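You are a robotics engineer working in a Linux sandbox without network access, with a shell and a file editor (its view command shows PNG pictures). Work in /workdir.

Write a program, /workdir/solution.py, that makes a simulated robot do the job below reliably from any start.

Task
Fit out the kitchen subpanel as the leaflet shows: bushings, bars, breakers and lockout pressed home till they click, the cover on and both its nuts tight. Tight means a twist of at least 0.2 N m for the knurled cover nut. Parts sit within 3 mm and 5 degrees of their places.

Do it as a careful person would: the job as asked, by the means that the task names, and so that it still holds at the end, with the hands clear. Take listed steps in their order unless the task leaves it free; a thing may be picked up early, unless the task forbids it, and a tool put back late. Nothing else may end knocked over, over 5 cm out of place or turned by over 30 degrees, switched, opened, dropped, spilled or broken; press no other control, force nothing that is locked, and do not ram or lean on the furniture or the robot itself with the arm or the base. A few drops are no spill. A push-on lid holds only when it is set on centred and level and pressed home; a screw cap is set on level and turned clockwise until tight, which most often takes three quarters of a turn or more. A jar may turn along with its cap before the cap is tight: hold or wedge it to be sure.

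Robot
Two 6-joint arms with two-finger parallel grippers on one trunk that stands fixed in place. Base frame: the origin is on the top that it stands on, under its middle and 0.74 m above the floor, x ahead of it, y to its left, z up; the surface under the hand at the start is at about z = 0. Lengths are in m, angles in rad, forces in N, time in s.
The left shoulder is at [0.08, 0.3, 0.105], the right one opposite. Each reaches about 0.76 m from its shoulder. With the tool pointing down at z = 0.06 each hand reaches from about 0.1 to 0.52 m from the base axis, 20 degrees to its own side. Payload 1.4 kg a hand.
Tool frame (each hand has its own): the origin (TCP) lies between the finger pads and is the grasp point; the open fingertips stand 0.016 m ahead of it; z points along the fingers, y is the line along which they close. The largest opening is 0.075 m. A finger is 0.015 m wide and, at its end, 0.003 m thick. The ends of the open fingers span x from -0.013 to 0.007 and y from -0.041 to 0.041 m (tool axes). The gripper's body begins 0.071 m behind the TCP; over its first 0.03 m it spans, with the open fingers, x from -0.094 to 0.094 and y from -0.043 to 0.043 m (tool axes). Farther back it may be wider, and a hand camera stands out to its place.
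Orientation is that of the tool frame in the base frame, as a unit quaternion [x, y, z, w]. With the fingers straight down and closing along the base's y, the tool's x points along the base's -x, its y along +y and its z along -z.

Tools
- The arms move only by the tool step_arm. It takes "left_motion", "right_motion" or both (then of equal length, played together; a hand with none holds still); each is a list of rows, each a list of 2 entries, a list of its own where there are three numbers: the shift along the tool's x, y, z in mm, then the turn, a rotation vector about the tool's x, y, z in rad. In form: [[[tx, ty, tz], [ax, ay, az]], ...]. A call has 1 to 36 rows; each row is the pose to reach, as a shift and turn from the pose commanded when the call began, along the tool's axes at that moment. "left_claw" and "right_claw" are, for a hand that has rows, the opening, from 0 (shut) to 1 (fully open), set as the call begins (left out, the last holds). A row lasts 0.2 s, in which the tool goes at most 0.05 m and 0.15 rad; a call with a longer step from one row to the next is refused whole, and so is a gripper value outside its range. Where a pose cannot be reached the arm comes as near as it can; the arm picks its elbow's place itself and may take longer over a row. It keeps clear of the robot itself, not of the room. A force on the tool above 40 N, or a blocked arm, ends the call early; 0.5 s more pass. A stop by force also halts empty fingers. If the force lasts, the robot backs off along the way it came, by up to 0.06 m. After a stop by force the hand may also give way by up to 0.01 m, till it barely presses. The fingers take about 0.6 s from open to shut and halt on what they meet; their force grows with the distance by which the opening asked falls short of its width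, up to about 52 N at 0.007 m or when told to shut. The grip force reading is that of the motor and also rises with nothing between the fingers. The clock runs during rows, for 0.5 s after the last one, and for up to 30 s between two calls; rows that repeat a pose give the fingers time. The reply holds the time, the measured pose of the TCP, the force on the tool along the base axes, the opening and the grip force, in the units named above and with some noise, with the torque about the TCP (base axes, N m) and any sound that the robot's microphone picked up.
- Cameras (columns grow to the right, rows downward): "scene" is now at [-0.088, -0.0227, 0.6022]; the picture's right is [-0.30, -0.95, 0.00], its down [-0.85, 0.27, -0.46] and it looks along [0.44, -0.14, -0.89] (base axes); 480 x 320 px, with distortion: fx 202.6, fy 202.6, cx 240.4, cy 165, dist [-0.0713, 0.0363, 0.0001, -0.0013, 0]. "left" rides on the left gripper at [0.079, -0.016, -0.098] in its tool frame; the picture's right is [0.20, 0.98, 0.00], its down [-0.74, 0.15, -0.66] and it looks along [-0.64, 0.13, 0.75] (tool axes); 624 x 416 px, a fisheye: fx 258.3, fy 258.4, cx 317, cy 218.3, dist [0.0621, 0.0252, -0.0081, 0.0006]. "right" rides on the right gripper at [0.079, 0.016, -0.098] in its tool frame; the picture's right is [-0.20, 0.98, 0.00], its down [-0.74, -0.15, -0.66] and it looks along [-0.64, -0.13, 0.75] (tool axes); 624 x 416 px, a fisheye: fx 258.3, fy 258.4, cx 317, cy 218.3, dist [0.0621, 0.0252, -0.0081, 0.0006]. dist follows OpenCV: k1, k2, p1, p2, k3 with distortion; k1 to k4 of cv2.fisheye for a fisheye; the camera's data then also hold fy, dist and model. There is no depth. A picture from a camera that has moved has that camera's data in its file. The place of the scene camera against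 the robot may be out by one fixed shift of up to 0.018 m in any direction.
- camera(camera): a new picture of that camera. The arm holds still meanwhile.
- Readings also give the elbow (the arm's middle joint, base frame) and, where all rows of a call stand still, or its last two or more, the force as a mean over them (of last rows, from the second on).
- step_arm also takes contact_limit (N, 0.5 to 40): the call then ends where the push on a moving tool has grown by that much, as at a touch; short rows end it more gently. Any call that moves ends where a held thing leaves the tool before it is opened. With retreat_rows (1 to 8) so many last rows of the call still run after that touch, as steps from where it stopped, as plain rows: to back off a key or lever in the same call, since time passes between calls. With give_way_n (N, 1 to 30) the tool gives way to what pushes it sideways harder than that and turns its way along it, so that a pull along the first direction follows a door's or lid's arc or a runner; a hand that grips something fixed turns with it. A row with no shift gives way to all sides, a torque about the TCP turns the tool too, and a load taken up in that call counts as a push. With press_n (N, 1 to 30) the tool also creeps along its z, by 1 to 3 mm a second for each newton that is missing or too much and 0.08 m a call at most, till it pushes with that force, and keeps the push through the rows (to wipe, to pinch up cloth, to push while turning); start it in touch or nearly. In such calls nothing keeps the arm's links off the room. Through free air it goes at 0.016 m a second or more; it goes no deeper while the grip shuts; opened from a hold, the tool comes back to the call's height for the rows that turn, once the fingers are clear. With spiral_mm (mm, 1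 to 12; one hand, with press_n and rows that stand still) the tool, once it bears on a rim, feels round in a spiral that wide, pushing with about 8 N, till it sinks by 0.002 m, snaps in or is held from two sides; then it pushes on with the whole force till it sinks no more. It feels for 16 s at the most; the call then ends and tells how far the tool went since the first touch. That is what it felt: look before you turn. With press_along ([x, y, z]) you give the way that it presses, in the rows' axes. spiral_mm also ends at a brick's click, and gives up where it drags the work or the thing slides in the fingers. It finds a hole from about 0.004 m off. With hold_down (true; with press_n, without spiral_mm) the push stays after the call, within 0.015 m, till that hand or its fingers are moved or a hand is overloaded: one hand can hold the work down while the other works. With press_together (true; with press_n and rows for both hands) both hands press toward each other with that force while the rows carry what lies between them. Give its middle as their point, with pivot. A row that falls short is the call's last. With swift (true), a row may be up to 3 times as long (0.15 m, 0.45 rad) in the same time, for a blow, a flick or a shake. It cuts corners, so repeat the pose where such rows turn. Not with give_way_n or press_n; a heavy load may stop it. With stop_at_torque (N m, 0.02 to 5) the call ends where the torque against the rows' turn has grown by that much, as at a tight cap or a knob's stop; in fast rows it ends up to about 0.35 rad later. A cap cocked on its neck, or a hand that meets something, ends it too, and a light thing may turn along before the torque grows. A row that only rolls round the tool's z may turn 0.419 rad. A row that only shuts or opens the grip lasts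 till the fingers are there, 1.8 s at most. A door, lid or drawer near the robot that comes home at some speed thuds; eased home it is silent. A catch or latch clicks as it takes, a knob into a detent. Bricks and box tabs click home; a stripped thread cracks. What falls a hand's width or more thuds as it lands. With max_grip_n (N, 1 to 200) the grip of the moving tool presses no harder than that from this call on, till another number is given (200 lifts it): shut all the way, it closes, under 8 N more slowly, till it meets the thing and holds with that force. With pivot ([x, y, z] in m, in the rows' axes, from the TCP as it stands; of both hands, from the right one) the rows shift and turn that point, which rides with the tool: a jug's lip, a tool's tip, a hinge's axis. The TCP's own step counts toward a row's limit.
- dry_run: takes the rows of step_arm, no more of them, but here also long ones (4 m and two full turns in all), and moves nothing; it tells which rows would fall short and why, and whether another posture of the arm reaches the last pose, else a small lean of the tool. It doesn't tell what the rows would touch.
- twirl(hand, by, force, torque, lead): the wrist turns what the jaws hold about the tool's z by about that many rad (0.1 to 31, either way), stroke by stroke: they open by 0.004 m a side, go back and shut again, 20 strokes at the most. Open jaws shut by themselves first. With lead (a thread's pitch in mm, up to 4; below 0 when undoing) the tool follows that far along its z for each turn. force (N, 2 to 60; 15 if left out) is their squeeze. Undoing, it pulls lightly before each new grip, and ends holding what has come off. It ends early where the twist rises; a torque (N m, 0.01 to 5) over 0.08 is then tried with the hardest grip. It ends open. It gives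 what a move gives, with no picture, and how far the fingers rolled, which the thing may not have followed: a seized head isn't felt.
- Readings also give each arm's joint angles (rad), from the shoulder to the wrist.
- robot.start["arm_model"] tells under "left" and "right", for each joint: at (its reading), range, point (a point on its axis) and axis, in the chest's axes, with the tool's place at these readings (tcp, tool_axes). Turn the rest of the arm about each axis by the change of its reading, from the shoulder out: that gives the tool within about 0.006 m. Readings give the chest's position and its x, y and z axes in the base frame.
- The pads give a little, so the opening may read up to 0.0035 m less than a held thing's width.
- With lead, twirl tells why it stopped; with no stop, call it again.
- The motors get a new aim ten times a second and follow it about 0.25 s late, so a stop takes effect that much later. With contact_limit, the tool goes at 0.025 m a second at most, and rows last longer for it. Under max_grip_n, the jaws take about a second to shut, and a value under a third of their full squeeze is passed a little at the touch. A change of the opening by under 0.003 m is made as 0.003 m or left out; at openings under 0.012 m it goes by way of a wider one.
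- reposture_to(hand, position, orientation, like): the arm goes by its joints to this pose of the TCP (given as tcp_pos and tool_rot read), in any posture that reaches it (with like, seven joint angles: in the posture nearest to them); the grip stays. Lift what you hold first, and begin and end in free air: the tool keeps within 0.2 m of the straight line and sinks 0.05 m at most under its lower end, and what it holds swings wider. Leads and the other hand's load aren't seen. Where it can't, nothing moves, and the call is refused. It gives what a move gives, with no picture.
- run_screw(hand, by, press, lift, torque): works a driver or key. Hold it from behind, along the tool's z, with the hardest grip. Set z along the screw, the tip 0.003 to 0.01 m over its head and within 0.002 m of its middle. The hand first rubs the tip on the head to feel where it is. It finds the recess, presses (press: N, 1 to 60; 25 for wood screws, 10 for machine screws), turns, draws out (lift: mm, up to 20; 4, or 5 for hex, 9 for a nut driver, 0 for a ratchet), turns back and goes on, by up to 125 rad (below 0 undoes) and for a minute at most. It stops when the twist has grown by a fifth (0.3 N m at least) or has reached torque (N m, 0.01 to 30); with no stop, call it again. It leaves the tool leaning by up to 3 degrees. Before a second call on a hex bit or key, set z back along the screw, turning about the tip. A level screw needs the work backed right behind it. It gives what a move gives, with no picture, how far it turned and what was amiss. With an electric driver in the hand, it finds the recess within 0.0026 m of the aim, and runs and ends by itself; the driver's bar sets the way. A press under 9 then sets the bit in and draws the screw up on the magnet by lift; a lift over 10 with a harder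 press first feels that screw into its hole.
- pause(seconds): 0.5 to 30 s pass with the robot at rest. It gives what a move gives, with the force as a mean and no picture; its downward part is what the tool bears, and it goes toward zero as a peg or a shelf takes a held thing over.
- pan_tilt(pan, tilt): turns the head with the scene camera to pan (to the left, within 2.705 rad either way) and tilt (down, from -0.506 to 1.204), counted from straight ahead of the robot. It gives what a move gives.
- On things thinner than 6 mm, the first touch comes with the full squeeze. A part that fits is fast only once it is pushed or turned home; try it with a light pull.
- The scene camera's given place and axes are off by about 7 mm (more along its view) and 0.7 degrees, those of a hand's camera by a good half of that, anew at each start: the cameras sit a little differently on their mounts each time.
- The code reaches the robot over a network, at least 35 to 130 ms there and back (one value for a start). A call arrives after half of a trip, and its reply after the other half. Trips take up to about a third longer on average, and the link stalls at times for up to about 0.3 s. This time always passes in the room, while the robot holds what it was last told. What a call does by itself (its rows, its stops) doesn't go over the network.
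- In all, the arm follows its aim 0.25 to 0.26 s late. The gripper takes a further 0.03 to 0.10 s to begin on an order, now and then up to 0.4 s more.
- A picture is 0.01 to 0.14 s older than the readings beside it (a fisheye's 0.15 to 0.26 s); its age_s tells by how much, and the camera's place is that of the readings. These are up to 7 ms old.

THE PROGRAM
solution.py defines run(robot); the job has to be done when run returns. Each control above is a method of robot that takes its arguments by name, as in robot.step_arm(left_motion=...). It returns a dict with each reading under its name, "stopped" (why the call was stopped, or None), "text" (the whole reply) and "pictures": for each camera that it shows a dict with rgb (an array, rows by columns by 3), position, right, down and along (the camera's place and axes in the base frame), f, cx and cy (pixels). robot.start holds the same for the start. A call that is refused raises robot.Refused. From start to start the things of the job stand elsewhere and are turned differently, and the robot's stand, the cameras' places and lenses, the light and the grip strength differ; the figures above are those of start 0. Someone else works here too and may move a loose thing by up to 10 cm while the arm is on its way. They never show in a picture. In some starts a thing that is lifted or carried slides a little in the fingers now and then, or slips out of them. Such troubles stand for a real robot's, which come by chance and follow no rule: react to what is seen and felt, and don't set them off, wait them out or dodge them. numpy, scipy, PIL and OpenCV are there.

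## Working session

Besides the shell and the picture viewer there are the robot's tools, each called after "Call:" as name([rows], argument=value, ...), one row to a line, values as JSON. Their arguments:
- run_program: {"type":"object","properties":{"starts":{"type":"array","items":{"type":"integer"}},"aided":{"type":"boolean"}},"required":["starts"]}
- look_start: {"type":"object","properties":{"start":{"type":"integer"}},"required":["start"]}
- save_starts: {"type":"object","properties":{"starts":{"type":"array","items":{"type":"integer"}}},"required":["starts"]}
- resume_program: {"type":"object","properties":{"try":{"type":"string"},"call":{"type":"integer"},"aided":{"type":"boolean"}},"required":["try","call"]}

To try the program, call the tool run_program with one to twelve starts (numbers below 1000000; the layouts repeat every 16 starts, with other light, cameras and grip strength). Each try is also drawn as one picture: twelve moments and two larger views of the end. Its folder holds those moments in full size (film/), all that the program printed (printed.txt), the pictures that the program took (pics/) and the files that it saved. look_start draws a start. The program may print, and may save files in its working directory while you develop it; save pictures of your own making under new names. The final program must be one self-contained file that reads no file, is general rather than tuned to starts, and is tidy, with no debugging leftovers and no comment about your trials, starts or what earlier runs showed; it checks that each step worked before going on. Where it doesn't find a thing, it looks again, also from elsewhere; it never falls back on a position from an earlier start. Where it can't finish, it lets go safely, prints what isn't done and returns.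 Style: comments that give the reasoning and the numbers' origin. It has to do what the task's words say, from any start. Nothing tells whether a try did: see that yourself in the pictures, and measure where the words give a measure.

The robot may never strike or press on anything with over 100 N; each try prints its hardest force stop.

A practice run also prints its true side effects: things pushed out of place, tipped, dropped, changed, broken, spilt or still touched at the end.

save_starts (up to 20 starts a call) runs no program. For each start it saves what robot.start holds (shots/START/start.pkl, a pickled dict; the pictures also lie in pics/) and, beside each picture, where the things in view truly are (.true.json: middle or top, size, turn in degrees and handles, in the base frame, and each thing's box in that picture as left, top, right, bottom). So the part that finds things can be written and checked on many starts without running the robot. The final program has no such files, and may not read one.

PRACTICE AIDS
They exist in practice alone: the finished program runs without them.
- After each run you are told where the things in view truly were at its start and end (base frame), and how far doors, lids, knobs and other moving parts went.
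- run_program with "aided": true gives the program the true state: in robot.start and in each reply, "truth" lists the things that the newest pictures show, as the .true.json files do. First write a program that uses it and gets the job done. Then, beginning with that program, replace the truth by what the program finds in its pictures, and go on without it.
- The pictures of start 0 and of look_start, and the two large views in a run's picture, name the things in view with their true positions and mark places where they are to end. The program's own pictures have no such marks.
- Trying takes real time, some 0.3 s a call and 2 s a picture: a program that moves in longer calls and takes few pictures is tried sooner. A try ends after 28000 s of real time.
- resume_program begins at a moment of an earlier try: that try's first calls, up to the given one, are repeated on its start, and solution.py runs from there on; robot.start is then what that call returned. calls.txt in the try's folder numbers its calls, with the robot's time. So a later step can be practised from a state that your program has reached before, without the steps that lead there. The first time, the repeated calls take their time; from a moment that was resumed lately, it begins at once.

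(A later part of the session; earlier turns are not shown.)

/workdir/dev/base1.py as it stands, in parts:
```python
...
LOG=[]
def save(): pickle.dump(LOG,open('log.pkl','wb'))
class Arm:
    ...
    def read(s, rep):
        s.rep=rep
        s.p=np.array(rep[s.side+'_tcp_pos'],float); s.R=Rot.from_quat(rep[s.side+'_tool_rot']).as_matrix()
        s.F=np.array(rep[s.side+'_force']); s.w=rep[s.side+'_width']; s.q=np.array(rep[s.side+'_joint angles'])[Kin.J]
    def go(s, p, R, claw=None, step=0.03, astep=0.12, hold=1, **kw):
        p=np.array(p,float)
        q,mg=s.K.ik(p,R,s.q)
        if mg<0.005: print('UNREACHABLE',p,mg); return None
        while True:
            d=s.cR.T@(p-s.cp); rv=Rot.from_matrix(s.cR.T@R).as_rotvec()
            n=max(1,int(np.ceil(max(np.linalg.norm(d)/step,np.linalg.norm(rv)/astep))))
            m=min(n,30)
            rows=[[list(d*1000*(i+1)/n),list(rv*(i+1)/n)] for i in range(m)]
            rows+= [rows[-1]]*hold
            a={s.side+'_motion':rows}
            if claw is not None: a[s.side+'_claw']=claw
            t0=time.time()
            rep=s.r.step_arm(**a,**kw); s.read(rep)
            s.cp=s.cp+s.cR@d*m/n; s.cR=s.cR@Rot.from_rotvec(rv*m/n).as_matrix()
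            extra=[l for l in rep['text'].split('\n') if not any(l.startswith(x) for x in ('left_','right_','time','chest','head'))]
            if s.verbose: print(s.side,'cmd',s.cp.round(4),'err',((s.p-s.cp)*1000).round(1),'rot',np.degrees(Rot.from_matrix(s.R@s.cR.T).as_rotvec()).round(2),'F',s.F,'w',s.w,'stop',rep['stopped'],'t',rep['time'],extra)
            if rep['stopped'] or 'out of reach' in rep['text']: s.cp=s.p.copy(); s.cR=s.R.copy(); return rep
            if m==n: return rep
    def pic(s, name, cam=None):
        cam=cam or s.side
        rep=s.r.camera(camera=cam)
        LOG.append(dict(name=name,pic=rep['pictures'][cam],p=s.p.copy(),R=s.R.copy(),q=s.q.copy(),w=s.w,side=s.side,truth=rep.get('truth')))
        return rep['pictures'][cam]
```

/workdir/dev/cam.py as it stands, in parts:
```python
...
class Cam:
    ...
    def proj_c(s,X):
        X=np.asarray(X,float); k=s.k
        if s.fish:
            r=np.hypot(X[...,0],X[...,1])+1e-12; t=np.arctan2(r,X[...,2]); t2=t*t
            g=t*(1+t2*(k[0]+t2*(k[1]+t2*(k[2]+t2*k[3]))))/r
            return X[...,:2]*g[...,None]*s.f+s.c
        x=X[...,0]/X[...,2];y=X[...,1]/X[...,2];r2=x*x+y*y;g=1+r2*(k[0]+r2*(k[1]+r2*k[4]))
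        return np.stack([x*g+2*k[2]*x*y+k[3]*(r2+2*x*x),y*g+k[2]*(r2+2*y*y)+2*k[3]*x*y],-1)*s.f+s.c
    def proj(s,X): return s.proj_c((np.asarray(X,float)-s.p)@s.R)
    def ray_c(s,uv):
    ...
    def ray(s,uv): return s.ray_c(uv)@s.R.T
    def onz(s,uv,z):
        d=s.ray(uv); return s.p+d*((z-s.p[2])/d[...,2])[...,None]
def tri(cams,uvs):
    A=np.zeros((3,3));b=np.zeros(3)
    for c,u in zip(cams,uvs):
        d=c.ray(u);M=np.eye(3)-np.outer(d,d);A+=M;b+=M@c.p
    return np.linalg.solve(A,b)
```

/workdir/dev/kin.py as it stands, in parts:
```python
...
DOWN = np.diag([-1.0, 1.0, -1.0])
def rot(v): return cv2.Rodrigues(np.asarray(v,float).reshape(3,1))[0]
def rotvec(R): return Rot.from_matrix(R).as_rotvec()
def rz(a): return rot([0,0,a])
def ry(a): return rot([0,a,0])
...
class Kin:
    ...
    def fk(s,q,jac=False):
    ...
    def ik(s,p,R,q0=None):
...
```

View /workdir/tmp/a.png

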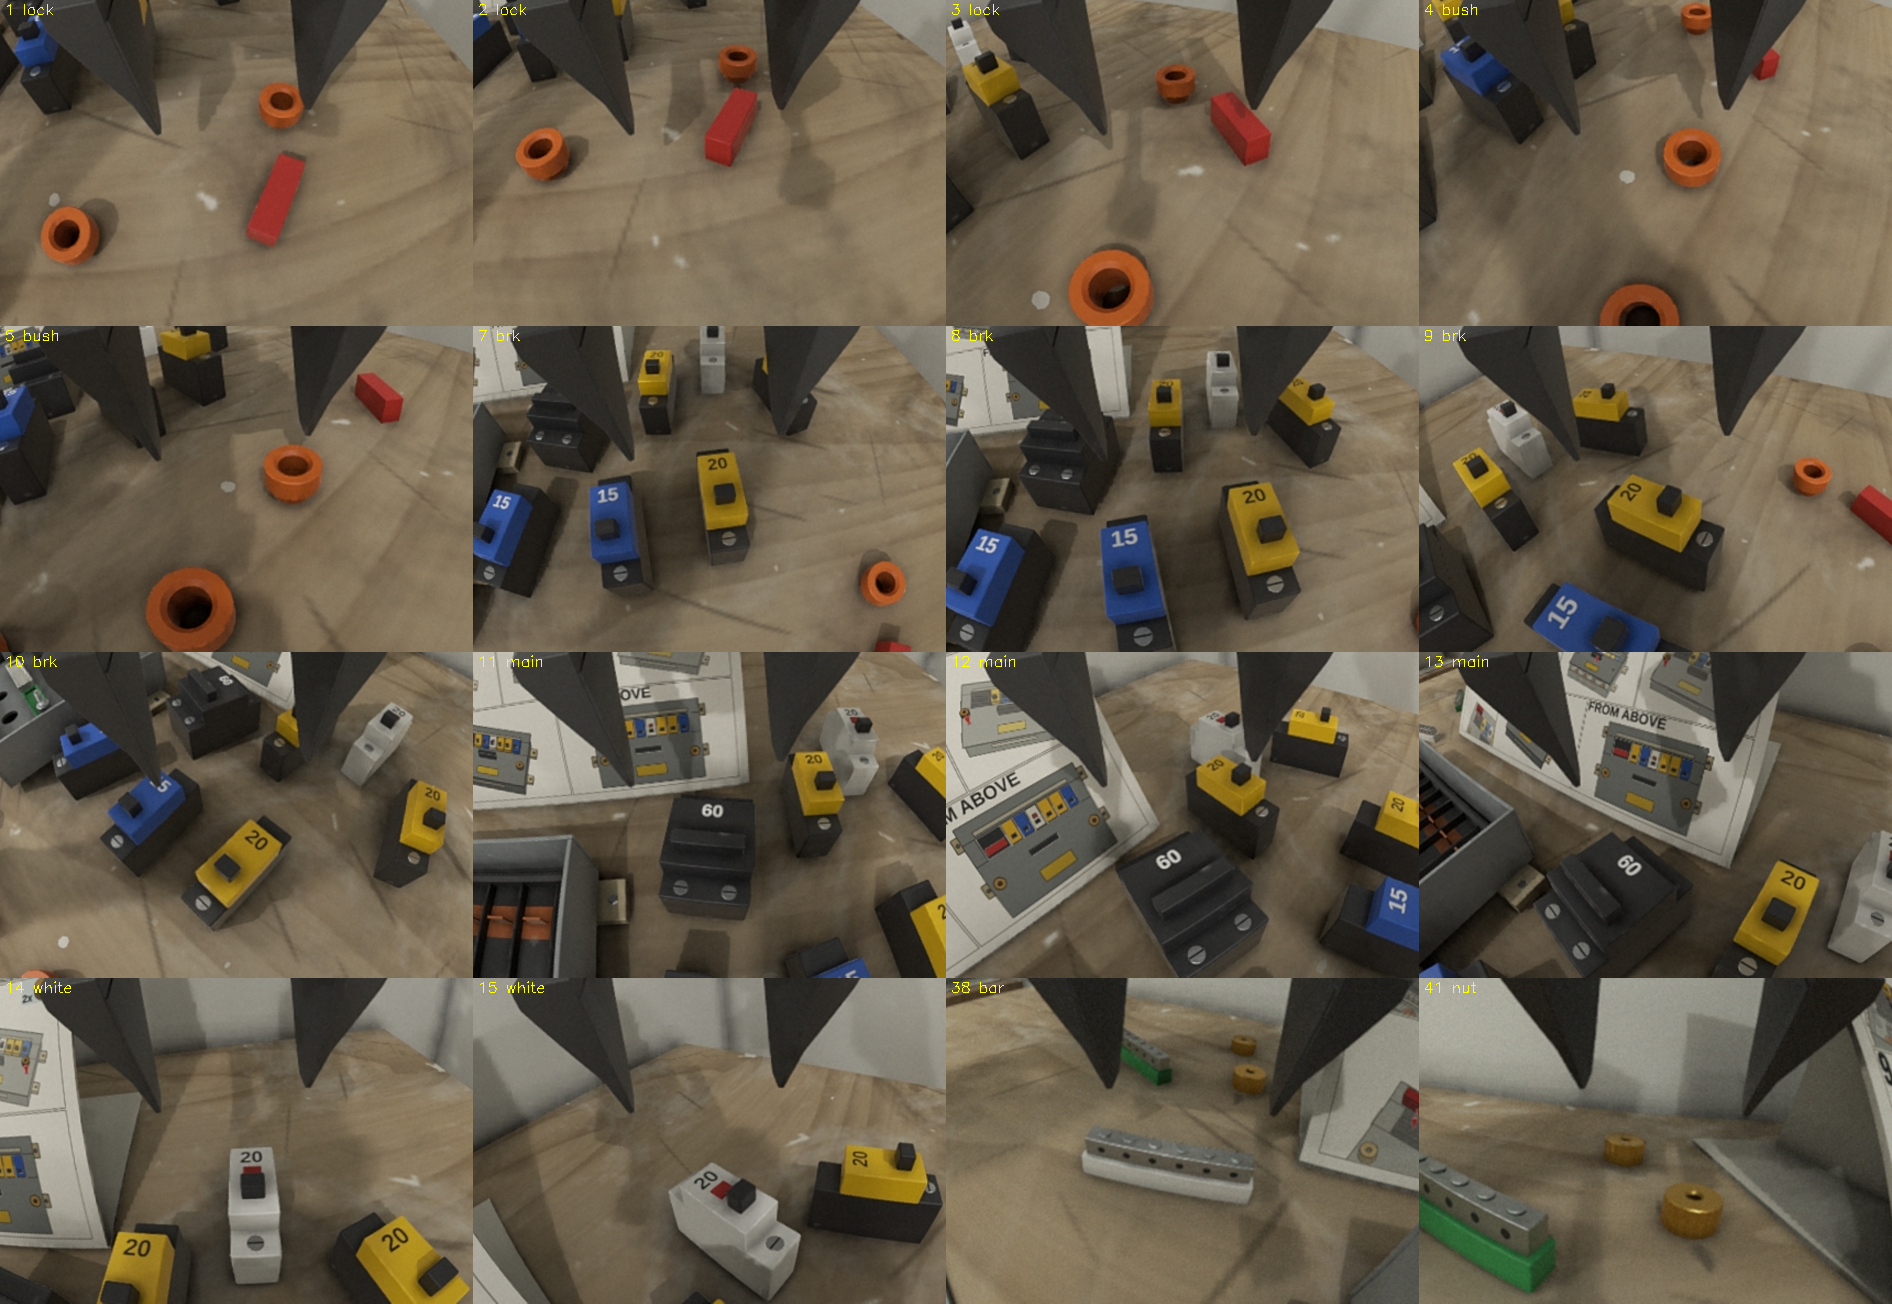

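View /workdir/tmp/b.png

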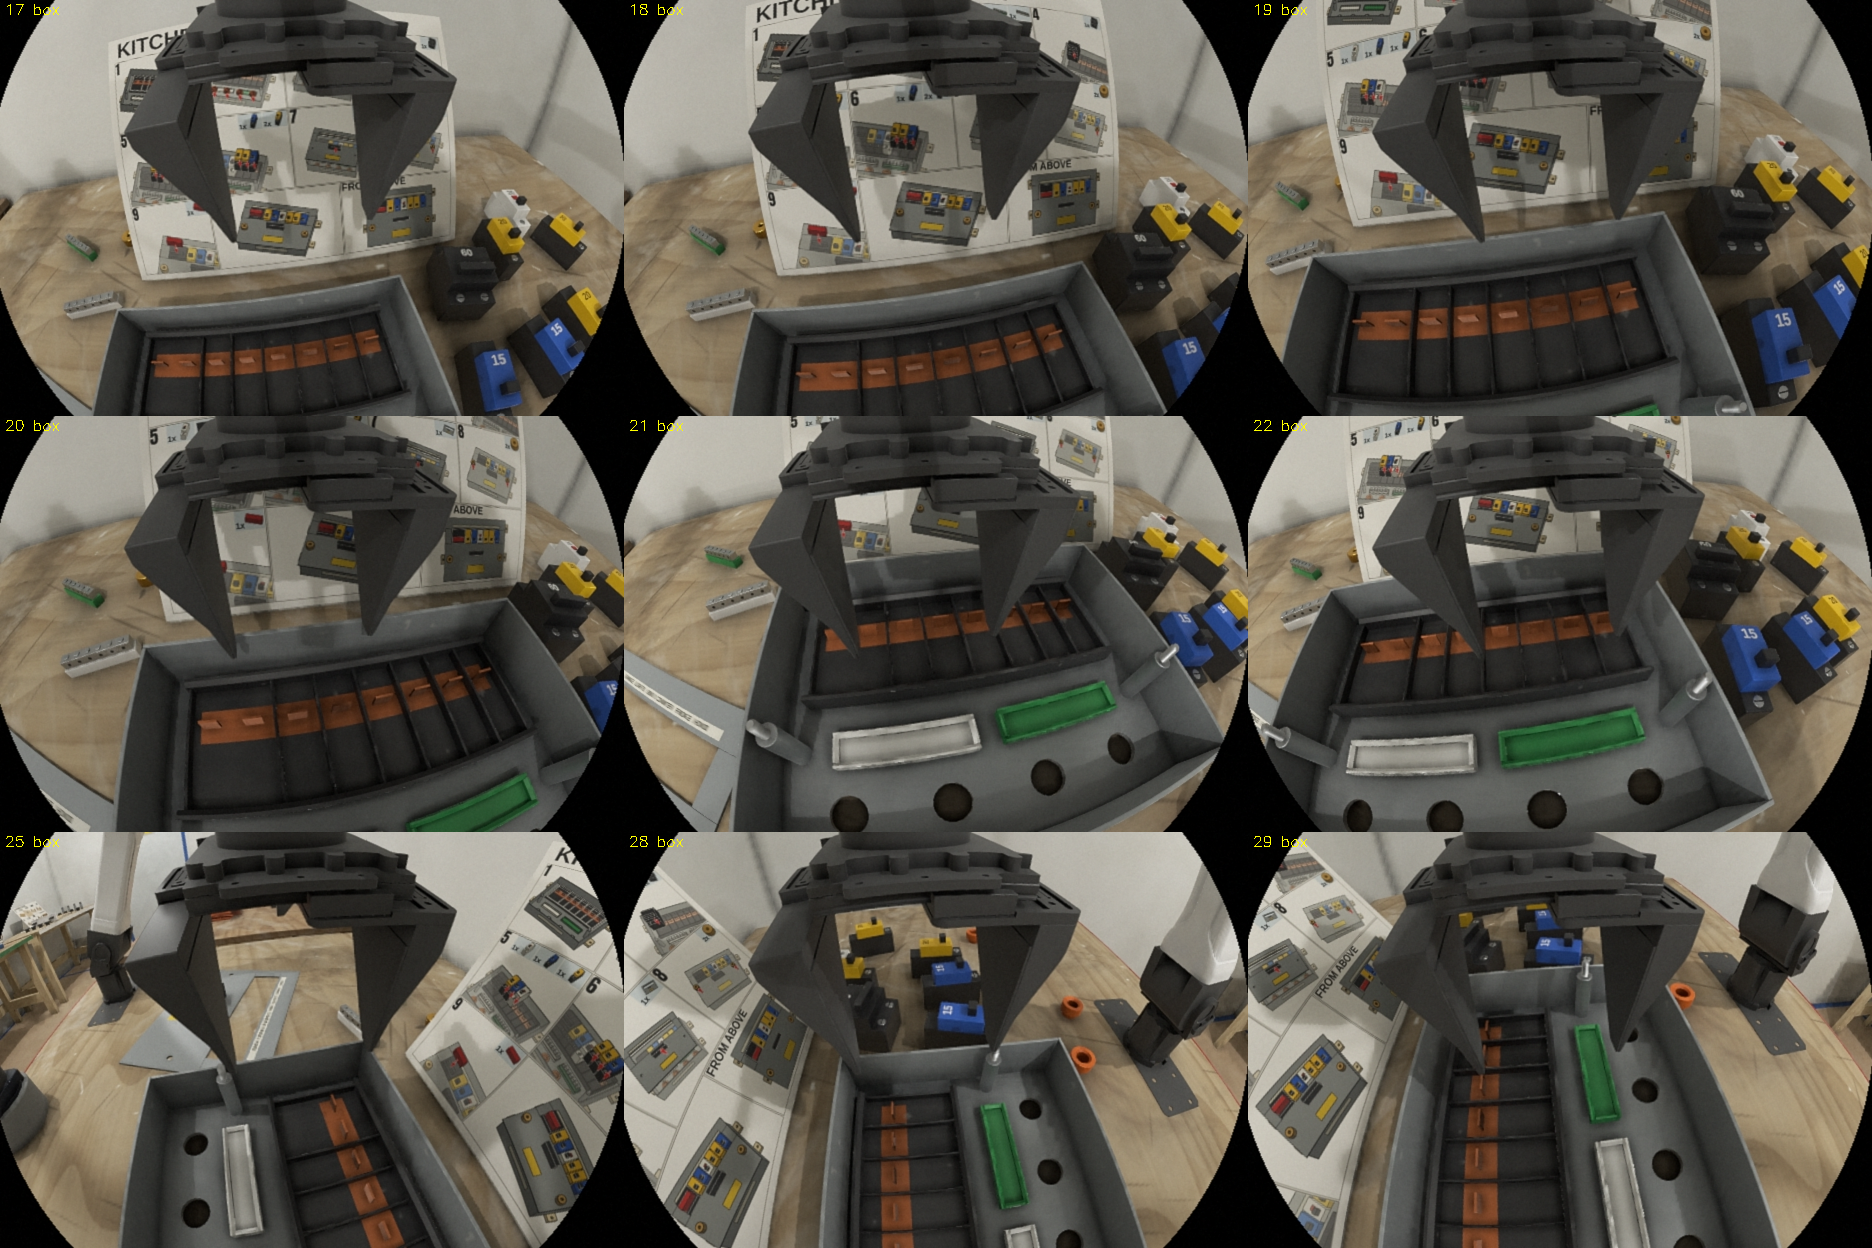

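```bash
cd /workdir; cat > dev/sfm.py <<'EOF'
import sys; sys.path.insert(0,'/workdir/dev')
from cam import *; from kin import *
import pickle, itertools
from scipy.optimize import least_squares
from scipy.sparse import lil_matrix
log=pickle.load(open(sys.argv[1],'rb'))
cams=[Cam(e['pic']) for e in log]
# finger mask: pixels that vary little between pictures
masks={}
for side in ('left','right'):
    st=np.array([e['pic']['rgb'].mean(2) for e in log if e['side']==side])
    if len(st)==0: continue
    m=(np.percentile(st,90,axis=0)<85).astype(np.uint8); m=cv2.morphologyEx(m,cv2.MORPH_OPEN,np.ones((3,3))); masks[side]=cv2.dilate(m,np.ones((11,11)))==0
sift=cv2.SIFT_create(contrastThreshold=0.012)
F=[]
for e,c in zip(log,cams):
    g=cv2.cvtColor(c.rgb,cv2.COLOR_RGB2GRAY); mk=masks[e['side']].astype(np.uint8)
    k,d=sift.detectAndCompute(g,mk); uv=np.array([x.pt for x in k])-0.25
    # ground-rectified too
    cen=c.onz(np.array([317.,130]),0); res=max(0.0004,c.p[2]/330)
    n=700; gx,gy=np.meshgrid((np.arange(n)-n/2)*res+cen[0],(np.arange(n)-n/2)*res+cen[1])
    m=c.proj(np.stack([gx,gy,0*gx],-1)).astype(np.float32)
    r=cv2.remap(g,m[...,0],m[...,1],cv2.INTER_CUBIC); rm=cv2.erode(cv2.remap(mk,m[...,0],m[...,1],cv2.INTER_NEAREST),np.ones((7,7)))
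    k2,d2=sift.detectAndCompute(r,rm); q=np.array([x.pt for x in k2])-0.25
    uv2=c.proj(np.c_[(q-n/2)*res+cen[:2],0*q[:,0]])
    F.append((np.vstack([uv,uv2]),np.vstack([d,d2])))
bf=cv2.BFMatcher(); par={}
def find(a):
    while par.setdefault(a,a)!=a: a=par[a]
    return a
for i,j in itertools.combinations(range(len(log)),2):
    if np.linalg.norm(cams[i].p-cams[j].p)>0.4: continue
    mm=[m[0] for m in bf.knnMatch(F[i][1],F[j][1],k=2) if m[0].distance<0.72*m[1].distance]
    if len(mm)<15: continue
    a=np.array([m.queryIdx for m in mm]);b=np.array([m.trainIdx for m in mm])
    ra=cams[i].ray(F[i][0][a]);rb=cams[j].ray(F[j][0][b]);t=cams[j].p-cams[i].p;t/=np.linalg.norm(t)
    ok=np.abs(np.cross(ra,rb)@t)<0.08
    ca=cams[i].ray_c(F[i][0][a]);cb=cams[j].ray_c(F[j][0][b]); ok&=(ca[:,2]>0.35)&(cb[:,2]>0.35)
    if ok.sum()<15: continue
    E,inl=cv2.findEssentialMat(ca[ok,:2]/ca[ok,2:],cb[ok,:2]/cb[ok,2:],np.eye(3),cv2.RANSAC,0.999,0.004)
    if inl is None or inl.sum()<12: continue
    for x,y in zip(a[ok][inl.ravel()>0],b[ok][inl.ravel()>0]): par[find((i,x))]=find((j,y))
tr={}
for a in list(par): tr.setdefault(find(a),[]).append(a)
obs=[];X=[]
for t in tr.values():
    if len({a[0] for a in t})!=len(t) or len(t)<2: continue
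    cs=[cams[a[0]] for a in t];us=[F[a[0]][0][a[1]] for a in t]
    rs=np.array([c.ray(u) for c,u in zip(cs,us)])
    if (rs@rs.T).min()>np.cos(0.12): continue
    x=tri(cs,us)
    if max(np.linalg.norm(c.proj(x)-u) for c,u in zip(cs,us))>20 or np.linalg.norm(x)>1.2: continue
    for a,u in zip(t,us): obs.append((a[0],len(X),*u))
    X.append(x)
obs=np.array(obs);X=np.array(X);print(len(X),len(obs),np.bincount(obs[:,0].astype(int)))
pickle.dump((obs,X),open(sys.argv[2],'wb'))
EOF
time python3 dev/sfm.py runs/005_start0/log.pkl tmp/tracks.pkl
cat > dev/ba.py <<'EOF'
import sys; sys.path.insert(0,'/workdir/dev')
from cam import *; from kin import *
import pickle
import scipy.sparse as sp, scipy.sparse.linalg as sl
log=pickle.load(open(sys.argv[1],'rb')); obs,X=pickle.load(open(sys.argv[2],'rb'))
cams=[Cam(e['pic']) for e in log]; n=len(cams)
P0=np.array([c.p for c in cams]);R0=np.array([c.R for c in cams]);P=P0.copy();R=R0.copy()
ci=obs[:,0].astype(int);pi=obs[:,1].astype(int);uv=obs[:,2:]
c0=cams[0]
for it in range(40):
    Xc=np.einsum('nij,ni->nj',R[ci],X[pi]-P[ci]); r=c0.proj_c(Xc)-uv
    D=np.stack([(c0.proj_c(Xc+1e-6*np.eye(3)[k])-c0.proj_c(Xc))/1e-6 for k in range(3)],-1)
    JX=np.einsum('nak,njk->naj',D,R[ci]); Jr=np.cross(JX,(X[pi]-P[ci])[:,None,:])
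    s=max(0.5,8*0.8**it); w=1/np.sqrt(1+(r**2).sum(1)/s**2)
    rows=np.arange(2*len(r)).reshape(-1,2,1)+np.zeros((1,1,9),int)
    cols=np.concatenate([ci[:,None]*6+np.arange(6),6*n+pi[:,None]*3+np.arange(3)],1)[:,None,:]+np.zeros((1,2,1),int)
    J=sp.csr_matrix(((np.concatenate([-JX,Jr,JX],2)*w[:,None,None]).ravel(),(rows.ravel(),cols.ravel())),shape=(2*len(r),6*n+3*len(X)))
    pw=np.r_[np.tile([1/0.02]*3+[1/0.2]*3,n),np.full(3*len(X),0.0)]
    pr=np.r_[np.c_[P-P0,np.array([rotvec(a@b.T) for a,b in zip(R,R0)])].ravel(),np.zeros(3*len(X))]
    d=-sl.spsolve((J.T@J+sp.diags(pw**2+10)).tocsc(),J.T@(r*w[:,None]).ravel()+pw**2*pr)
    dc=d[:6*n].reshape(n,6);P+=dc[:,:3];R=np.array([rot(a)@b for a,b in zip(dc[:,3:],R)]);X=X+d[6*n:].reshape(-1,3)
e=np.linalg.norm(r,axis=1);print('median',np.median(e))
good=np.array([e[pi==k].max()<1 and (pi==k).sum()>2 for k in range(len(X))])
# table plane
G=X[good]; G=G[np.abs(G[:,2])<0.02]; w=np.ones(len(G))
for it in range(50):
    A=np.c_[G[:,:2],np.ones(len(G))]; k=np.linalg.lstsq(A*w[:,None],G[:,2]*w,rcond=None)[0]; w=1/(1+((G[:,2]-A@k)/max(0.0005,0.01*0.9**it))**2)
print('plane',k,(w>0.5).sum())
nn=np.r_[-k[:2],1];nn/=np.linalg.norm(nn);Rl=rot(np.cross(nn,[0,0,1]))
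f=lambda Y:(Y-[0,0,k[2]])@Rl.T
P=f(P);X=f(X);R=Rl@R
for i in range(n): print(i,log[i]['name'],((P[i]-P0[i])*1000).round(1),np.degrees(rotvec(R[i]@R0[i].T)).round(2),(ci==i).sum())
pickle.dump((P,R,X,good),open(sys.argv[3],'wb'))
EOF
time python3 dev/ba.py runs/005_start0/log.pkl tmp/tracks.pkl tmp/ba.pkl
```

```text
4558 14580 [488 290 269 149 219 271 513 535 557 242 207 565 373 218 245  95 666 672
 609 510 338 289 347 166 546 493 545 677 444 337 547 550 250 184 158 119
 217 180 121  60  56  35 228]
median 0.17582600912957158
plane [-0.01106074  0.00903671  0.00275895] 231
0 lock [-1.6 -0.4  2.9] [-0.34 -0.86  1.8 ] 488
1 lock [0.3 0.1 3.8] [-0.26 -0.74  2.02] 290
2 lock [-1.2 -1.   2.6] [-0.68 -0.61  1.82] 269
3 lock [-4.3  4.9  2.6] [-0.48 -0.44  1.77] 149
4 bush [-3.4  3.6  3.5] [-0.28 -0.72  1.84] 219
5 bush [-4.   2.3  3.1] [-0.57 -0.45  1.76] 271
6 bush [-1.7 -0.3  3.4] [-0.22 -0.98  1.72] 513
7 brk [-2.1  0.3  3.8] [-0.1  -0.9   1.75] 535
8 brk [-3.3  0.4  3.3] [-0.41 -0.64  1.79] 557
9 brk [-4.6  7.3  3.3] [-0.17 -0.38  2.  ] 242
10 brk [ 2.9 -1.2  4.1] [ 0.03 -0.91  1.69] 207
11 main [-4.1  1.1  4.1] [-0.1  -0.67  1.73] 565
12 main [-6.3  7.3  3.7] [-0.13 -0.3   2.02] 373
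13 main [-1.4 -2.3  3.1] [-0.38 -1.01  1.59] 218
14 white [-5.   1.6  1.8] [-0.45 -0.51  1.68] 245
15 white [-6.7  8.5  2.4] [-0.23 -0.08  1.6 ] 95
16 box [-4.5  1.4  3.6] [-0.3  -0.61  1.82] 666
17 box [-6.   1.4  3.9] [-0.03 -0.64  1.93] 672
18 box [-6.   1.1  4.2] [-0.01 -0.47  1.95] 609
19 box [-3.9  1.1  4.6] [ 0.05 -0.57  1.8 ] 510
20 box [-5.   1.1  4.7] [ 0.13 -0.54  1.94] 338
21 box [-3.9 -0.2  4.5] [ 0.15 -0.53  1.77] 289
22 box [-3.6  0.9  4.7] [ 0.1  -0.62  1.77] 347
23 box [-3.7  0.4  4.8] [ 0.17 -0.62  1.95] 166
24 box [-0.5 -1.6  4.3] [ 0.03 -0.73  1.66] 546
25 box [ 3.6 -1.   4.3] [ 0.06 -0.98  1.66] 493
26 box [-3.8  0.6  4.6] [ 0.22 -0.72  1.8 ] 545
27 box [-6.7  5.8  5.2] [ 0.23 -0.55  2.04] 677
28 box [-5.7 10.2  6.4] [ 0.28 -0.73  2.06] 444
29 box [-5.1  8.3  6.7] [ 0.29 -0.78  1.9 ] 337
30 box [-4.6  0.7  4.1] [ 0.11 -0.79  1.69] 547
31 box [-2.2 -0.5  3.3] [-0.2  -0.93  1.81] 550
32 cover [ 0.8  3.7 -5.4] [-0.32 -1.52  0.26] 250
33 cover [ 1.2  0.5 -5. ] [-0.3  -1.57  0.46] 184
34 cover [ 2.8  2.4 -4.4] [-0.51 -1.42  0.46] 158
35 cover [ 1.7 -2.6 -4.9] [-0.8  -1.3   0.48] 119
36 cover [ 0.6 -5.4 -4.2] [-0.64 -1.32  0.56] 217
37 bar [ 2.5  1.7 -2.6] [-0.41 -1.23  0.14] 180
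38 bar [ 1.8  5.1 -2.7] [-0.44 -1.39  0.39] 121
39 bar [ 1.7 -2.2 -2. ] [-0.35 -1.44  0.37] 60
40 bar [ 1.8  3.5 -0.2] [-0.1  -1.19  0.58] 56
41 nut [1.4 3.1 2.2] [ 0.13 -0.78  0.57] 35
42 nut [ 2.4  1.5 -2.7] [-0.21 -1.29  0.22] 228
real	0m38.909s
user	1m6.016s
sys	0m1.121s

real	5m53.513s
user	5m32.580s
sys	0m19.778s
```

```bash
cd /workdir; cat > tmp/t.py <<'EOF'
import sys; sys.path.insert(0,'/workdir/dev')
from cam import *; from kin import *
import pickle
from scipy.optimize import least_squares
np.set_printoptions(suppress=True,linewidth=170)
log=pickle.load(open('runs/005_start0/log.pkl','rb')); P,R,X,good=pickle.load(open('tmp/ba.pkl','rb'))
st=pickle.load(open('shots/0/start.pkl','rb')); K={s:Kin(st,s) for s in ('left','right')}
cams=[Cam(e['pic']) for e in log]
for i in (0,10,20,30,33,40):
    e=log[i];c=cams[i]; p,Rr=K[e['side']].fk(e['q']); print((p-e['p'])*1000,np.degrees(rotvec(Rr@e['R'].T)).round(2), (e['R'].T@(c.p-e['p'])*1000).round(1),rotvec(e['R'].T@c.R).round(4))
def torque(k,q):
    # gravity moments of point masses at the elbow, wrist and gripper
    p,Rr,J=k.fk(q,True); g=p-Rr[:,2]*0.12-Rr[:,0]*0.04
    Jg=J[:3]+np.cross(J[3:].T,g-p).T
    return -Jg[2]
def pred(x,i,sag):
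    e=log[i];c=cams[i];k=K[e['side']];o=x[4:22] if e['side']=='right' else x[22:40]
    d=o[:6]+sag*o[12:18]*torque(k,e['q'])
    p0,R0=k.fk(e['q']);p1,R1=k.fk(e['q']+d); D=R1@R0.T
    cp=p1+D@(c.p-p0)+R1@o[6:9]; cR=R1@rot(o[9:12])@R0.T@c.R
    return cp,cR
for sag in (0,1):
    def res(x,full=False):
        out=[]
        for i in range(len(log)):
            cp,cR=pred(x,i,sag); G=rz(x[2])
            out.append(np.r_[(G@P[i]*(1+x[3])+[x[0],x[1],0]-cp)*1000,np.degrees(rotvec(G@R[i]@cR.T))])
        out=np.array(out)
        if full: return out
        pw=np.tile([1/0.03]*6+[1/0.003]*3+[1/0.007]*3+[1/0.2]*6,2)
        return np.r_[(out/[0.5,0.5,0.5,0.1,0.1,0.1]).ravel(),x[4:]*pw]
    s=least_squares(res,np.zeros(40),loss='soft_l1'); x=s.x; o=res(x,True)
    print('gauge',x[:4]);
    for a in (x[4:22],x[22:]): print('dq',np.degrees(a[:6]).round(2),'mount',(a[6:9]*1000).round(1),np.degrees(a[9:12]).round(2),'sag',a[12:].round(3))
    print('rms',o[:32].std(0).round(2),o[32:].std(0).round(2))
print(o.round(2)[:32])
pickle.dump((P@rz(x[2]).T*(1+x[3])+[x[0],x[1],0],rz(x[2])@R,X@rz(x[2]).T*(1+x[3])+[x[0],x[1],0],good),open('tmp/ba2.pkl','wb'))
EOF
time python3 tmp/t.py
```

```text
[-0.36979652 -0.10013528  0.2263155 ] [-0.09 -0.   -0.06] [ 78.   15.5 -97.2] [-0.5149 -0.634   1.6922]
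[ 0.60089876  0.36005148 -0.16659618] [ 0.03 -0.02 -0.02] [ 78.6  15.3 -97.8] [-0.5136 -0.6334  1.6917]
[ 0.45115563 -0.19224955  0.26763352] [ 0.1  -0.03 -0.06] [ 77.8  15.5 -97.6] [-0.515  -0.6324  1.6918]
[ 0.21329062 -0.10040641  0.10147497] [ 0.03 -0.05 -0.06] [ 77.6  15.4 -97.3] [-0.5149 -0.6327  1.691 ]
[ 0.21813507 -0.15580904 -0.23518621] [-0.07  0.03 -0.03] [ 78.7 -15.6 -97.2] [-0.5994 -0.4888  1.3046]
[ 0.09256048  0.35296702 -0.33601076] [-0.03  0.1   0.02] [ 79.2 -16.  -97.8] [-0.598  -0.4889  1.304 ]
gauge [ 0.00158535 -0.0003125  -0.01156909  0.00644329]
dq [-0.24  0.04 -0.18 -0.46 -0.28 -1.37] mount [ 4.8 -1.  -6.3] [ 0.13 -0.09 -0.01] sag [-0.  0. -0.  0. -0.  0.]
dq [ 0.29  0.1  -0.13 -1.44  0.28 -0.1 ] mount [-3.   3.1  1.1] [ 0.01  0.1  -0.07] sag [0. 0. 0. 0. 0. 0.]
rms [0.59 0.46 0.54 0.22 0.14 0.12] [0.52 0.71 0.55 0.17 0.2  0.15]
gauge [ 0.00218842 -0.0004615  -0.01324221  0.00509866]
dq [-0.32 -0.21 -0.49 -0.4  -0.3  -1.35] mount [ 4.7 -0.9 -5.3] [ 0.12 -0.06 -0.01] sag [0.    0.007 0.02  0.102 0.501 0.002]
dq [ 0.38  0.61 -1.27 -1.12  0.29 -0.11] mount [-2.4  2.9  3. ] [ 0.04  0.11 -0.06] sag [ 0.    -0.014  0.028  0.116 -0.137  0.   ]
rms [0.55 0.43 0.49 0.2  0.1  0.12] [0.36 0.79 0.59 0.12 0.09 0.15]
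[[-0.46 -0.39 -0.86  0.06 -0.03 -0.01]
 [ 1.12  0.36 -0.36  0.18  0.08  0.21]
 [ 0.55  0.32 -1.46  0.23 -0.1   0.05]
 [-0.19  0.14 -0.82  0.27 -0.3   0.  ]
 [ 0.29 -0.38 -0.59  0.27 -0.18  0.03]
 [ 0.77 -0.29 -0.09  0.19 -0.13  0.  ]
 [-0.04 -0.   -0.3   0.07 -0.1  -0.09]
 [-0.27 -0.46 -0.08  0.08 -0.06 -0.06]
 [-0.18 -0.29 -0.18  0.01  0.04 -0.  ]
 [ 0.25  0.22 -0.15  0.22 -0.15  0.19]
 [-0.52 -0.31 -0.08 -0.05  0.02 -0.12]
 [-0.38 -0.21  0.42 -0.02  0.04 -0.08]
 [ 0.03  0.84  0.05  0.04 -0.03  0.2 ]
 [-1.26 -0.94 -0.08 -0.01 -0.11 -0.14]
 [-0.58 -0.56 -0.85  0.18 -0.02 -0.04]
 [-0.35 -0.11 -0.2   0.09 -0.08 -0.2 ]
 [ 0.01  0.26  0.3  -0.1   0.01  0.01]
 [-0.42  0.68  0.35 -0.15 -0.09  0.11]
 [-0.07  0.33  0.4  -0.19  0.02  0.13]
 [ 0.7   0.14  0.2  -0.27  0.07 -0.01]
 [ 0.25  0.38  0.1  -0.25  0.02  0.14]
 [ 0.88 -0.52 -0.28 -0.29  0.02 -0.04]
 [ 0.53  0.34  0.18 -0.26  0.04 -0.03]
 [ 0.41  0.19  0.07 -0.26 -0.    0.15]
 [ 0.33  0.31  0.69 -0.41 -0.14 -0.16]
 [ 0.07 -0.13  0.92 -0.49 -0.26 -0.12]
 [ 0.61  0.12  0.51 -0.12 -0.05 -0.  ]
 [-0.26  0.41  0.28  0.04 -0.01  0.23]
 [-1.33  0.59  0.39  0.06 -0.23  0.26]
 [-0.53 -0.88  0.21 -0.01 -0.27  0.1 ]
 [-0.08  0.14 -0.04 -0.22 -0.13 -0.12]
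 [ 0.03 -0.56 -0.32 -0.11 -0.05  0.  ]]
real	0m23.135s
user	0m26.485s
sys	0m0.097s
```

```bash
cd /workdir; cat > dev/geo.py <<'EOF'
import sys; sys.path.insert(0,'/workdir/dev')
from cam import *; from kin import *
import pickle
np.set_printoptions(suppress=True,linewidth=170)
log=pickle.load(open('/workdir/runs/005_start0/log.pkl','rb')); P,R,X,good=pickle.load(open('/workdir/tmp/ba2.pkl','rb'))
cams=[Cam(e['pic']) for e in log]
for c,p,r in zip(cams,P,R): c.p=p; c.R=r
def un(u,v): return np.array([623-u%624,415-v%416])
def ortho(i,z,x0,x1,y0,y1,res=0.00033):
    gy,gx=np.meshgrid(np.arange(y1,y0,-res),np.arange(x1,x0,-res))
    m=cams[i].proj(np.stack([gx,gy,0*gx+z],-1)).astype(np.float32)
    return cv2.remap(np.ascontiguousarray(cams[i].rgb[...,::-1]),m[...,0],m[...,1],cv2.INTER_CUBIC)
def T(*a):
    cs=[cams[i] for i,_,_ in a]; us=[un(u,v) for _,u,v in a]; x=tri(cs,us)
    return (x*1000).round(1),[round(float(np.linalg.norm(c.proj(x)-u)),1) for c,u in zip(cs,us)]
EOF
cat > tmp/t.py <<'EOF'
exec(open('dev/geo.py').read())
print('rim back right',T((17,401,278),(18,1083,263),(19,1664,213),(20,510,599)))
print('rim back left',T((17,121,310),(18,750,313),(19,1314,256),(20,144,647),(25,374,1039)))
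print('rim front right',T((22,1773,802),(28,1060,1039),(29,1638,966)))
print('rim front left',T((25,150,1077),(21,741,826)))
print('hole1',T((21,850,815),(22,1357,815),(25,195,1144)))
print('hole2',T((21,952,802),(22,1445,819),(25,196,1214),(29,1692,1246)))
print('hole3',T((21,1047,777),(22,1546,809),(28,1049,1171),(29,1666,1165)))
print('hole4',T((21,1120,748),(22,1645,786),(28,1030,1109),(29,1644,1090)))
print('stud r',T((21,1174,648),(22,1708,676),(28,996,1051),(29,1589,959)))
print('stud l',T((21,751,724),(22,1266,730),(25,221,1067)))
print('white TL',T((21,832,732),(22,1349,741),(25,248,1125)))
print('green TR',T((21,1112,682),(22,1641,708),(28,981,1106),(29,1575,1025)))
print('green BL',T((21,1003,743),(22,1501,767),(28,1027,1207),(29,1619,1119)))
print('rail FL',T((21,803,702),(22,1334,711),(20,180,815),(25,270,1094)))
print('rail FR',T((21,1110,655),(22,1652,675),(20,532,733),(28,953,1089)))
cv2.imwrite('tmp/a.png',np.vstack([np.hstack([ortho(i,0.012,0.22,0.45,-0.31,0.0) for i in r]) for r in ((20,22),(25,28))]))
EOF
python3 tmp/t.py
```

```text
rim back right (array([ 428.7, -284.6,   64.9]), [1.5, 0.7, 1.1, 0.2])
rim back left (array([436.5, -18.1,  58.9]), [3.1, 6.1, 1.5, 2.2, 8.6])
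rim front right (array([ 238.4, -288.2,   57.5]), [7.7, 6.1, 9.7])
rim front left (array([261.8, -53. ,  98.1]), [4.2, 9.5])
hole1 (array([267.9, -64. ,  18.7]), [0.9, 1.0, 0.2])
hole2 (array([ 266.6, -107.4,   13.6]), [25.2, 21.9, 19.0, 63.7])
hole3 (array([ 268.1, -165.3,   21.6]), [21.7, 29.7, 20.3, 60.9])
hole4 (array([ 266.8, -223.8,   20.2]), [16.9, 26.7, 16.8, 46.6])
stud r (array([ 303.5, -268. ,   78. ]), [1.8, 2.3, 3.2, 3.1])
stud l (array([305.8, -32.3,  73.6]), [1.5, 1.3, 0.3])
white TL (array([316.1, -56.5,  25. ]), [0.6, 2.1, 1.5])
green TR (array([ 313.3, -250.8,   24.1]), [4.9, 2.0, 3.6, 1.9])
green BL (array([ 294.6, -159. ,   20.1]), [0.7, 0.5, 1.5, 1.0])
rail FL (array([338.9, -35. ,  26.6]), [1.8, 2.0, 2.7, 4.3])
rail FR (array([ 336. , -270.2,   22.3]), [1.0, 0.3, 1.9, 1.3])
```

View /workdir/tmp/a.png

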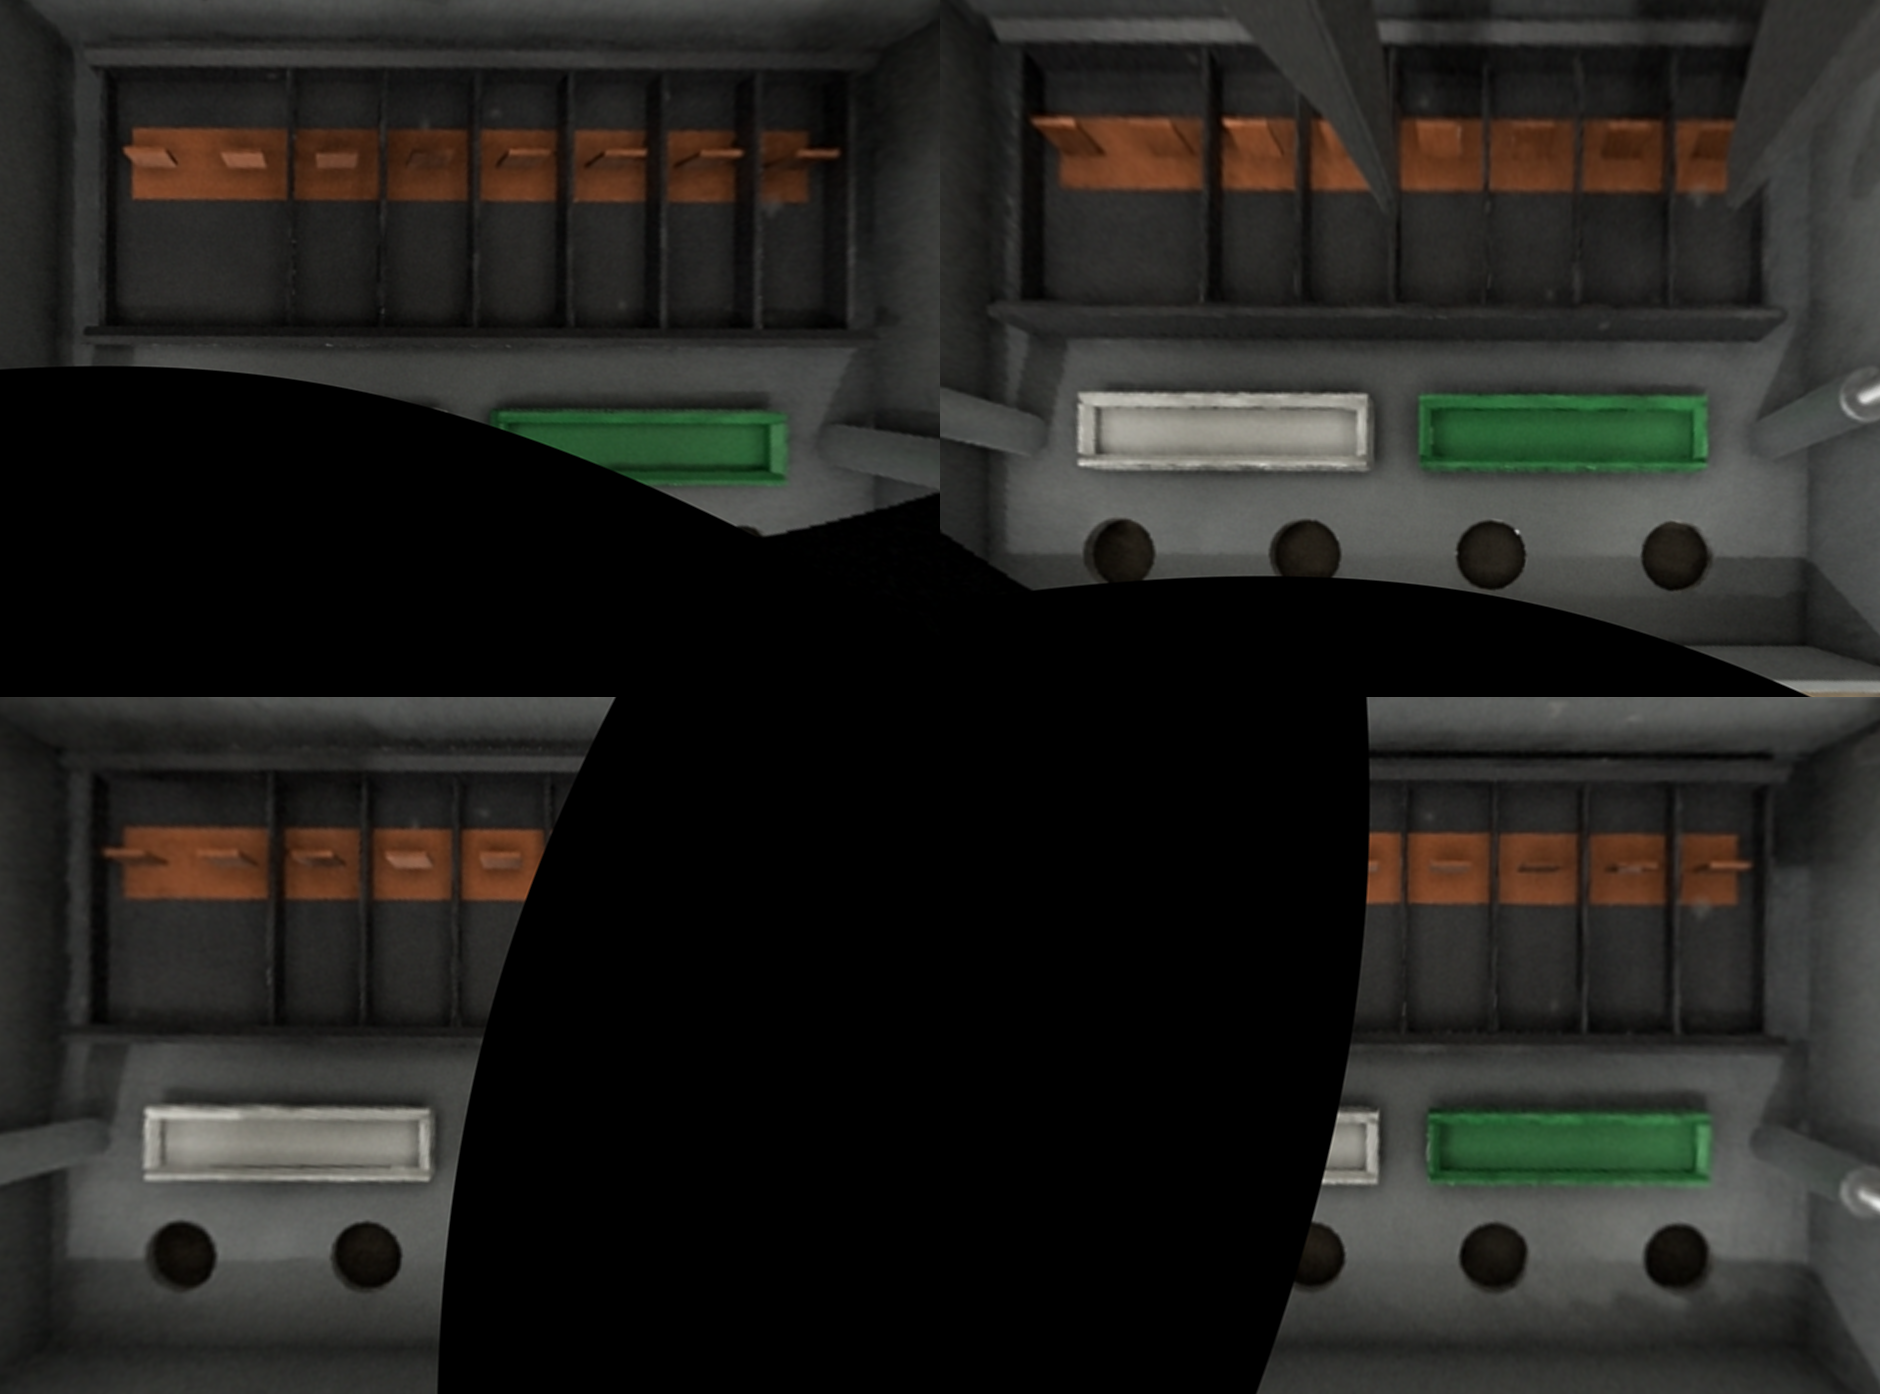

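```bash
cd /workdir; python3 - <<'EOF'
s=open('dev/base1.py').read()
s=s.replace("            extra=[l","            MOV.append(dict(side=s.side,cp=s.cp.copy(),cR=s.cR.copy(),rep={k:v for k,v in rep.items() if k!='pictures'}))\n            extra=[l")
s=s.replace("LOG=[]","LOG=[];MOV=[]").replace("def save(): pickle.dump(LOG,open('log.pkl','wb'))","def save(): pickle.dump(LOG,open('log.pkl','wb')); pickle.dump(MOV,open('mov.pkl','wb'))")
open('dev/base1.py','w').write(s)
EOF
cat > dev/e4.py <<'EOF'
def run(robot):
    A=Arm(robot,'right'); L=Arm(robot,'left'); A.verbose=L.verbose=False
    A.go([0.25,-0.45,0.16],DOWN)
    A.go([0.36,-0.2,0.14],DOWN)
    for c in (1,0.7,0.4,0.15,0):
        A.go(A.cp,A.cR,claw=c,hold=4); A.pic('claw')
    A.go([0.42,-0.25,0.3],ry(-1.0)@DOWN)
    L.go([0.42,0.25,0.3],ry(-1.0)@DOWN)
    for c in (0,0.15,0.4,0.7,1):
        A.go(A.cp,A.cR,claw=c,hold=4); A.pic('claw')
        L.go(L.cp,L.cR,claw=c,hold=4); L.pic('claw')
    # the left camera looks at the right gripper
    A.go([0.36,-0.05,0.15],DOWN,claw=0.5)
    for p,yaw,tl in (([0.40,0.14,0.2],-1.57,1.2),([0.33,0.14,0.2],-1.3,1.2)):
        L.go(p,rz(yaw)@ry(-tl)@DOWN); L.pic('side')
    for yaw in (-0.5,-1.0,0.6,1.2,1.57,2.2):
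        A.go([0.36,-0.05,0.15 if abs(yaw)<1.3 else 0.13],rz(yaw)@DOWN); L.pic('side')
    L.go([0.4,0.3,0.13],DOWN)
    A.go([0.33,-0.2,0.13],DOWN)
    rng=np.random.default_rng(0)
    q0=A.K.ik(A.cp,A.cR,A.q)[0]; q=q0.copy()
    print('walk',len(MOV))
    for k in range(50):
        q=q0+0.7*(q-q0)+rng.normal(size=6)*np.array([0.005,0.005,0.005,0.008,0.008,0.008])*(1 if k%5 else 3)
        A.go(*A.K.fk(q),hold=3 if k<30 else 0)
    A.go([0.3,-0.15,0.13],DOWN,claw=0)
    A.go([0.17,-0.08,0.10],DOWN)
    A.go([0.17,-0.08,0.03],DOWN,hold=3)
    print('press',len(MOV)); A.verbose=True
    for z in (0.02,0.015,0.01,0.005,0,-0.01,-0.02,-0.03,-0.02,0,0.02,0.03):
        A.go([0.17,-0.08,z],DOWN,hold=3,step=0.005)
        if z==-0.03: A.pic('press')
    A.go([0.17,-0.08,0.02],DOWN,hold=3)
    A.go(A.cp,A.cR,hold=25,press_n=20)
    A.go(A.cp,A.cR,hold=3)
    A.go(A.cp+[0,0,0.03],A.cR,hold=3)
    A.go(A.cp+[0,0,-0.05],A.cR,hold=3,contact_limit=6)
    A.go(A.cp,A.cR,hold=3)
    A.go(A.cp+[0,0,0.05],A.cR,hold=3)
    save()
EOF
cat dev/kin.py dev/base1.py dev/e4.py > solution.py
```

```text
(no output)
```

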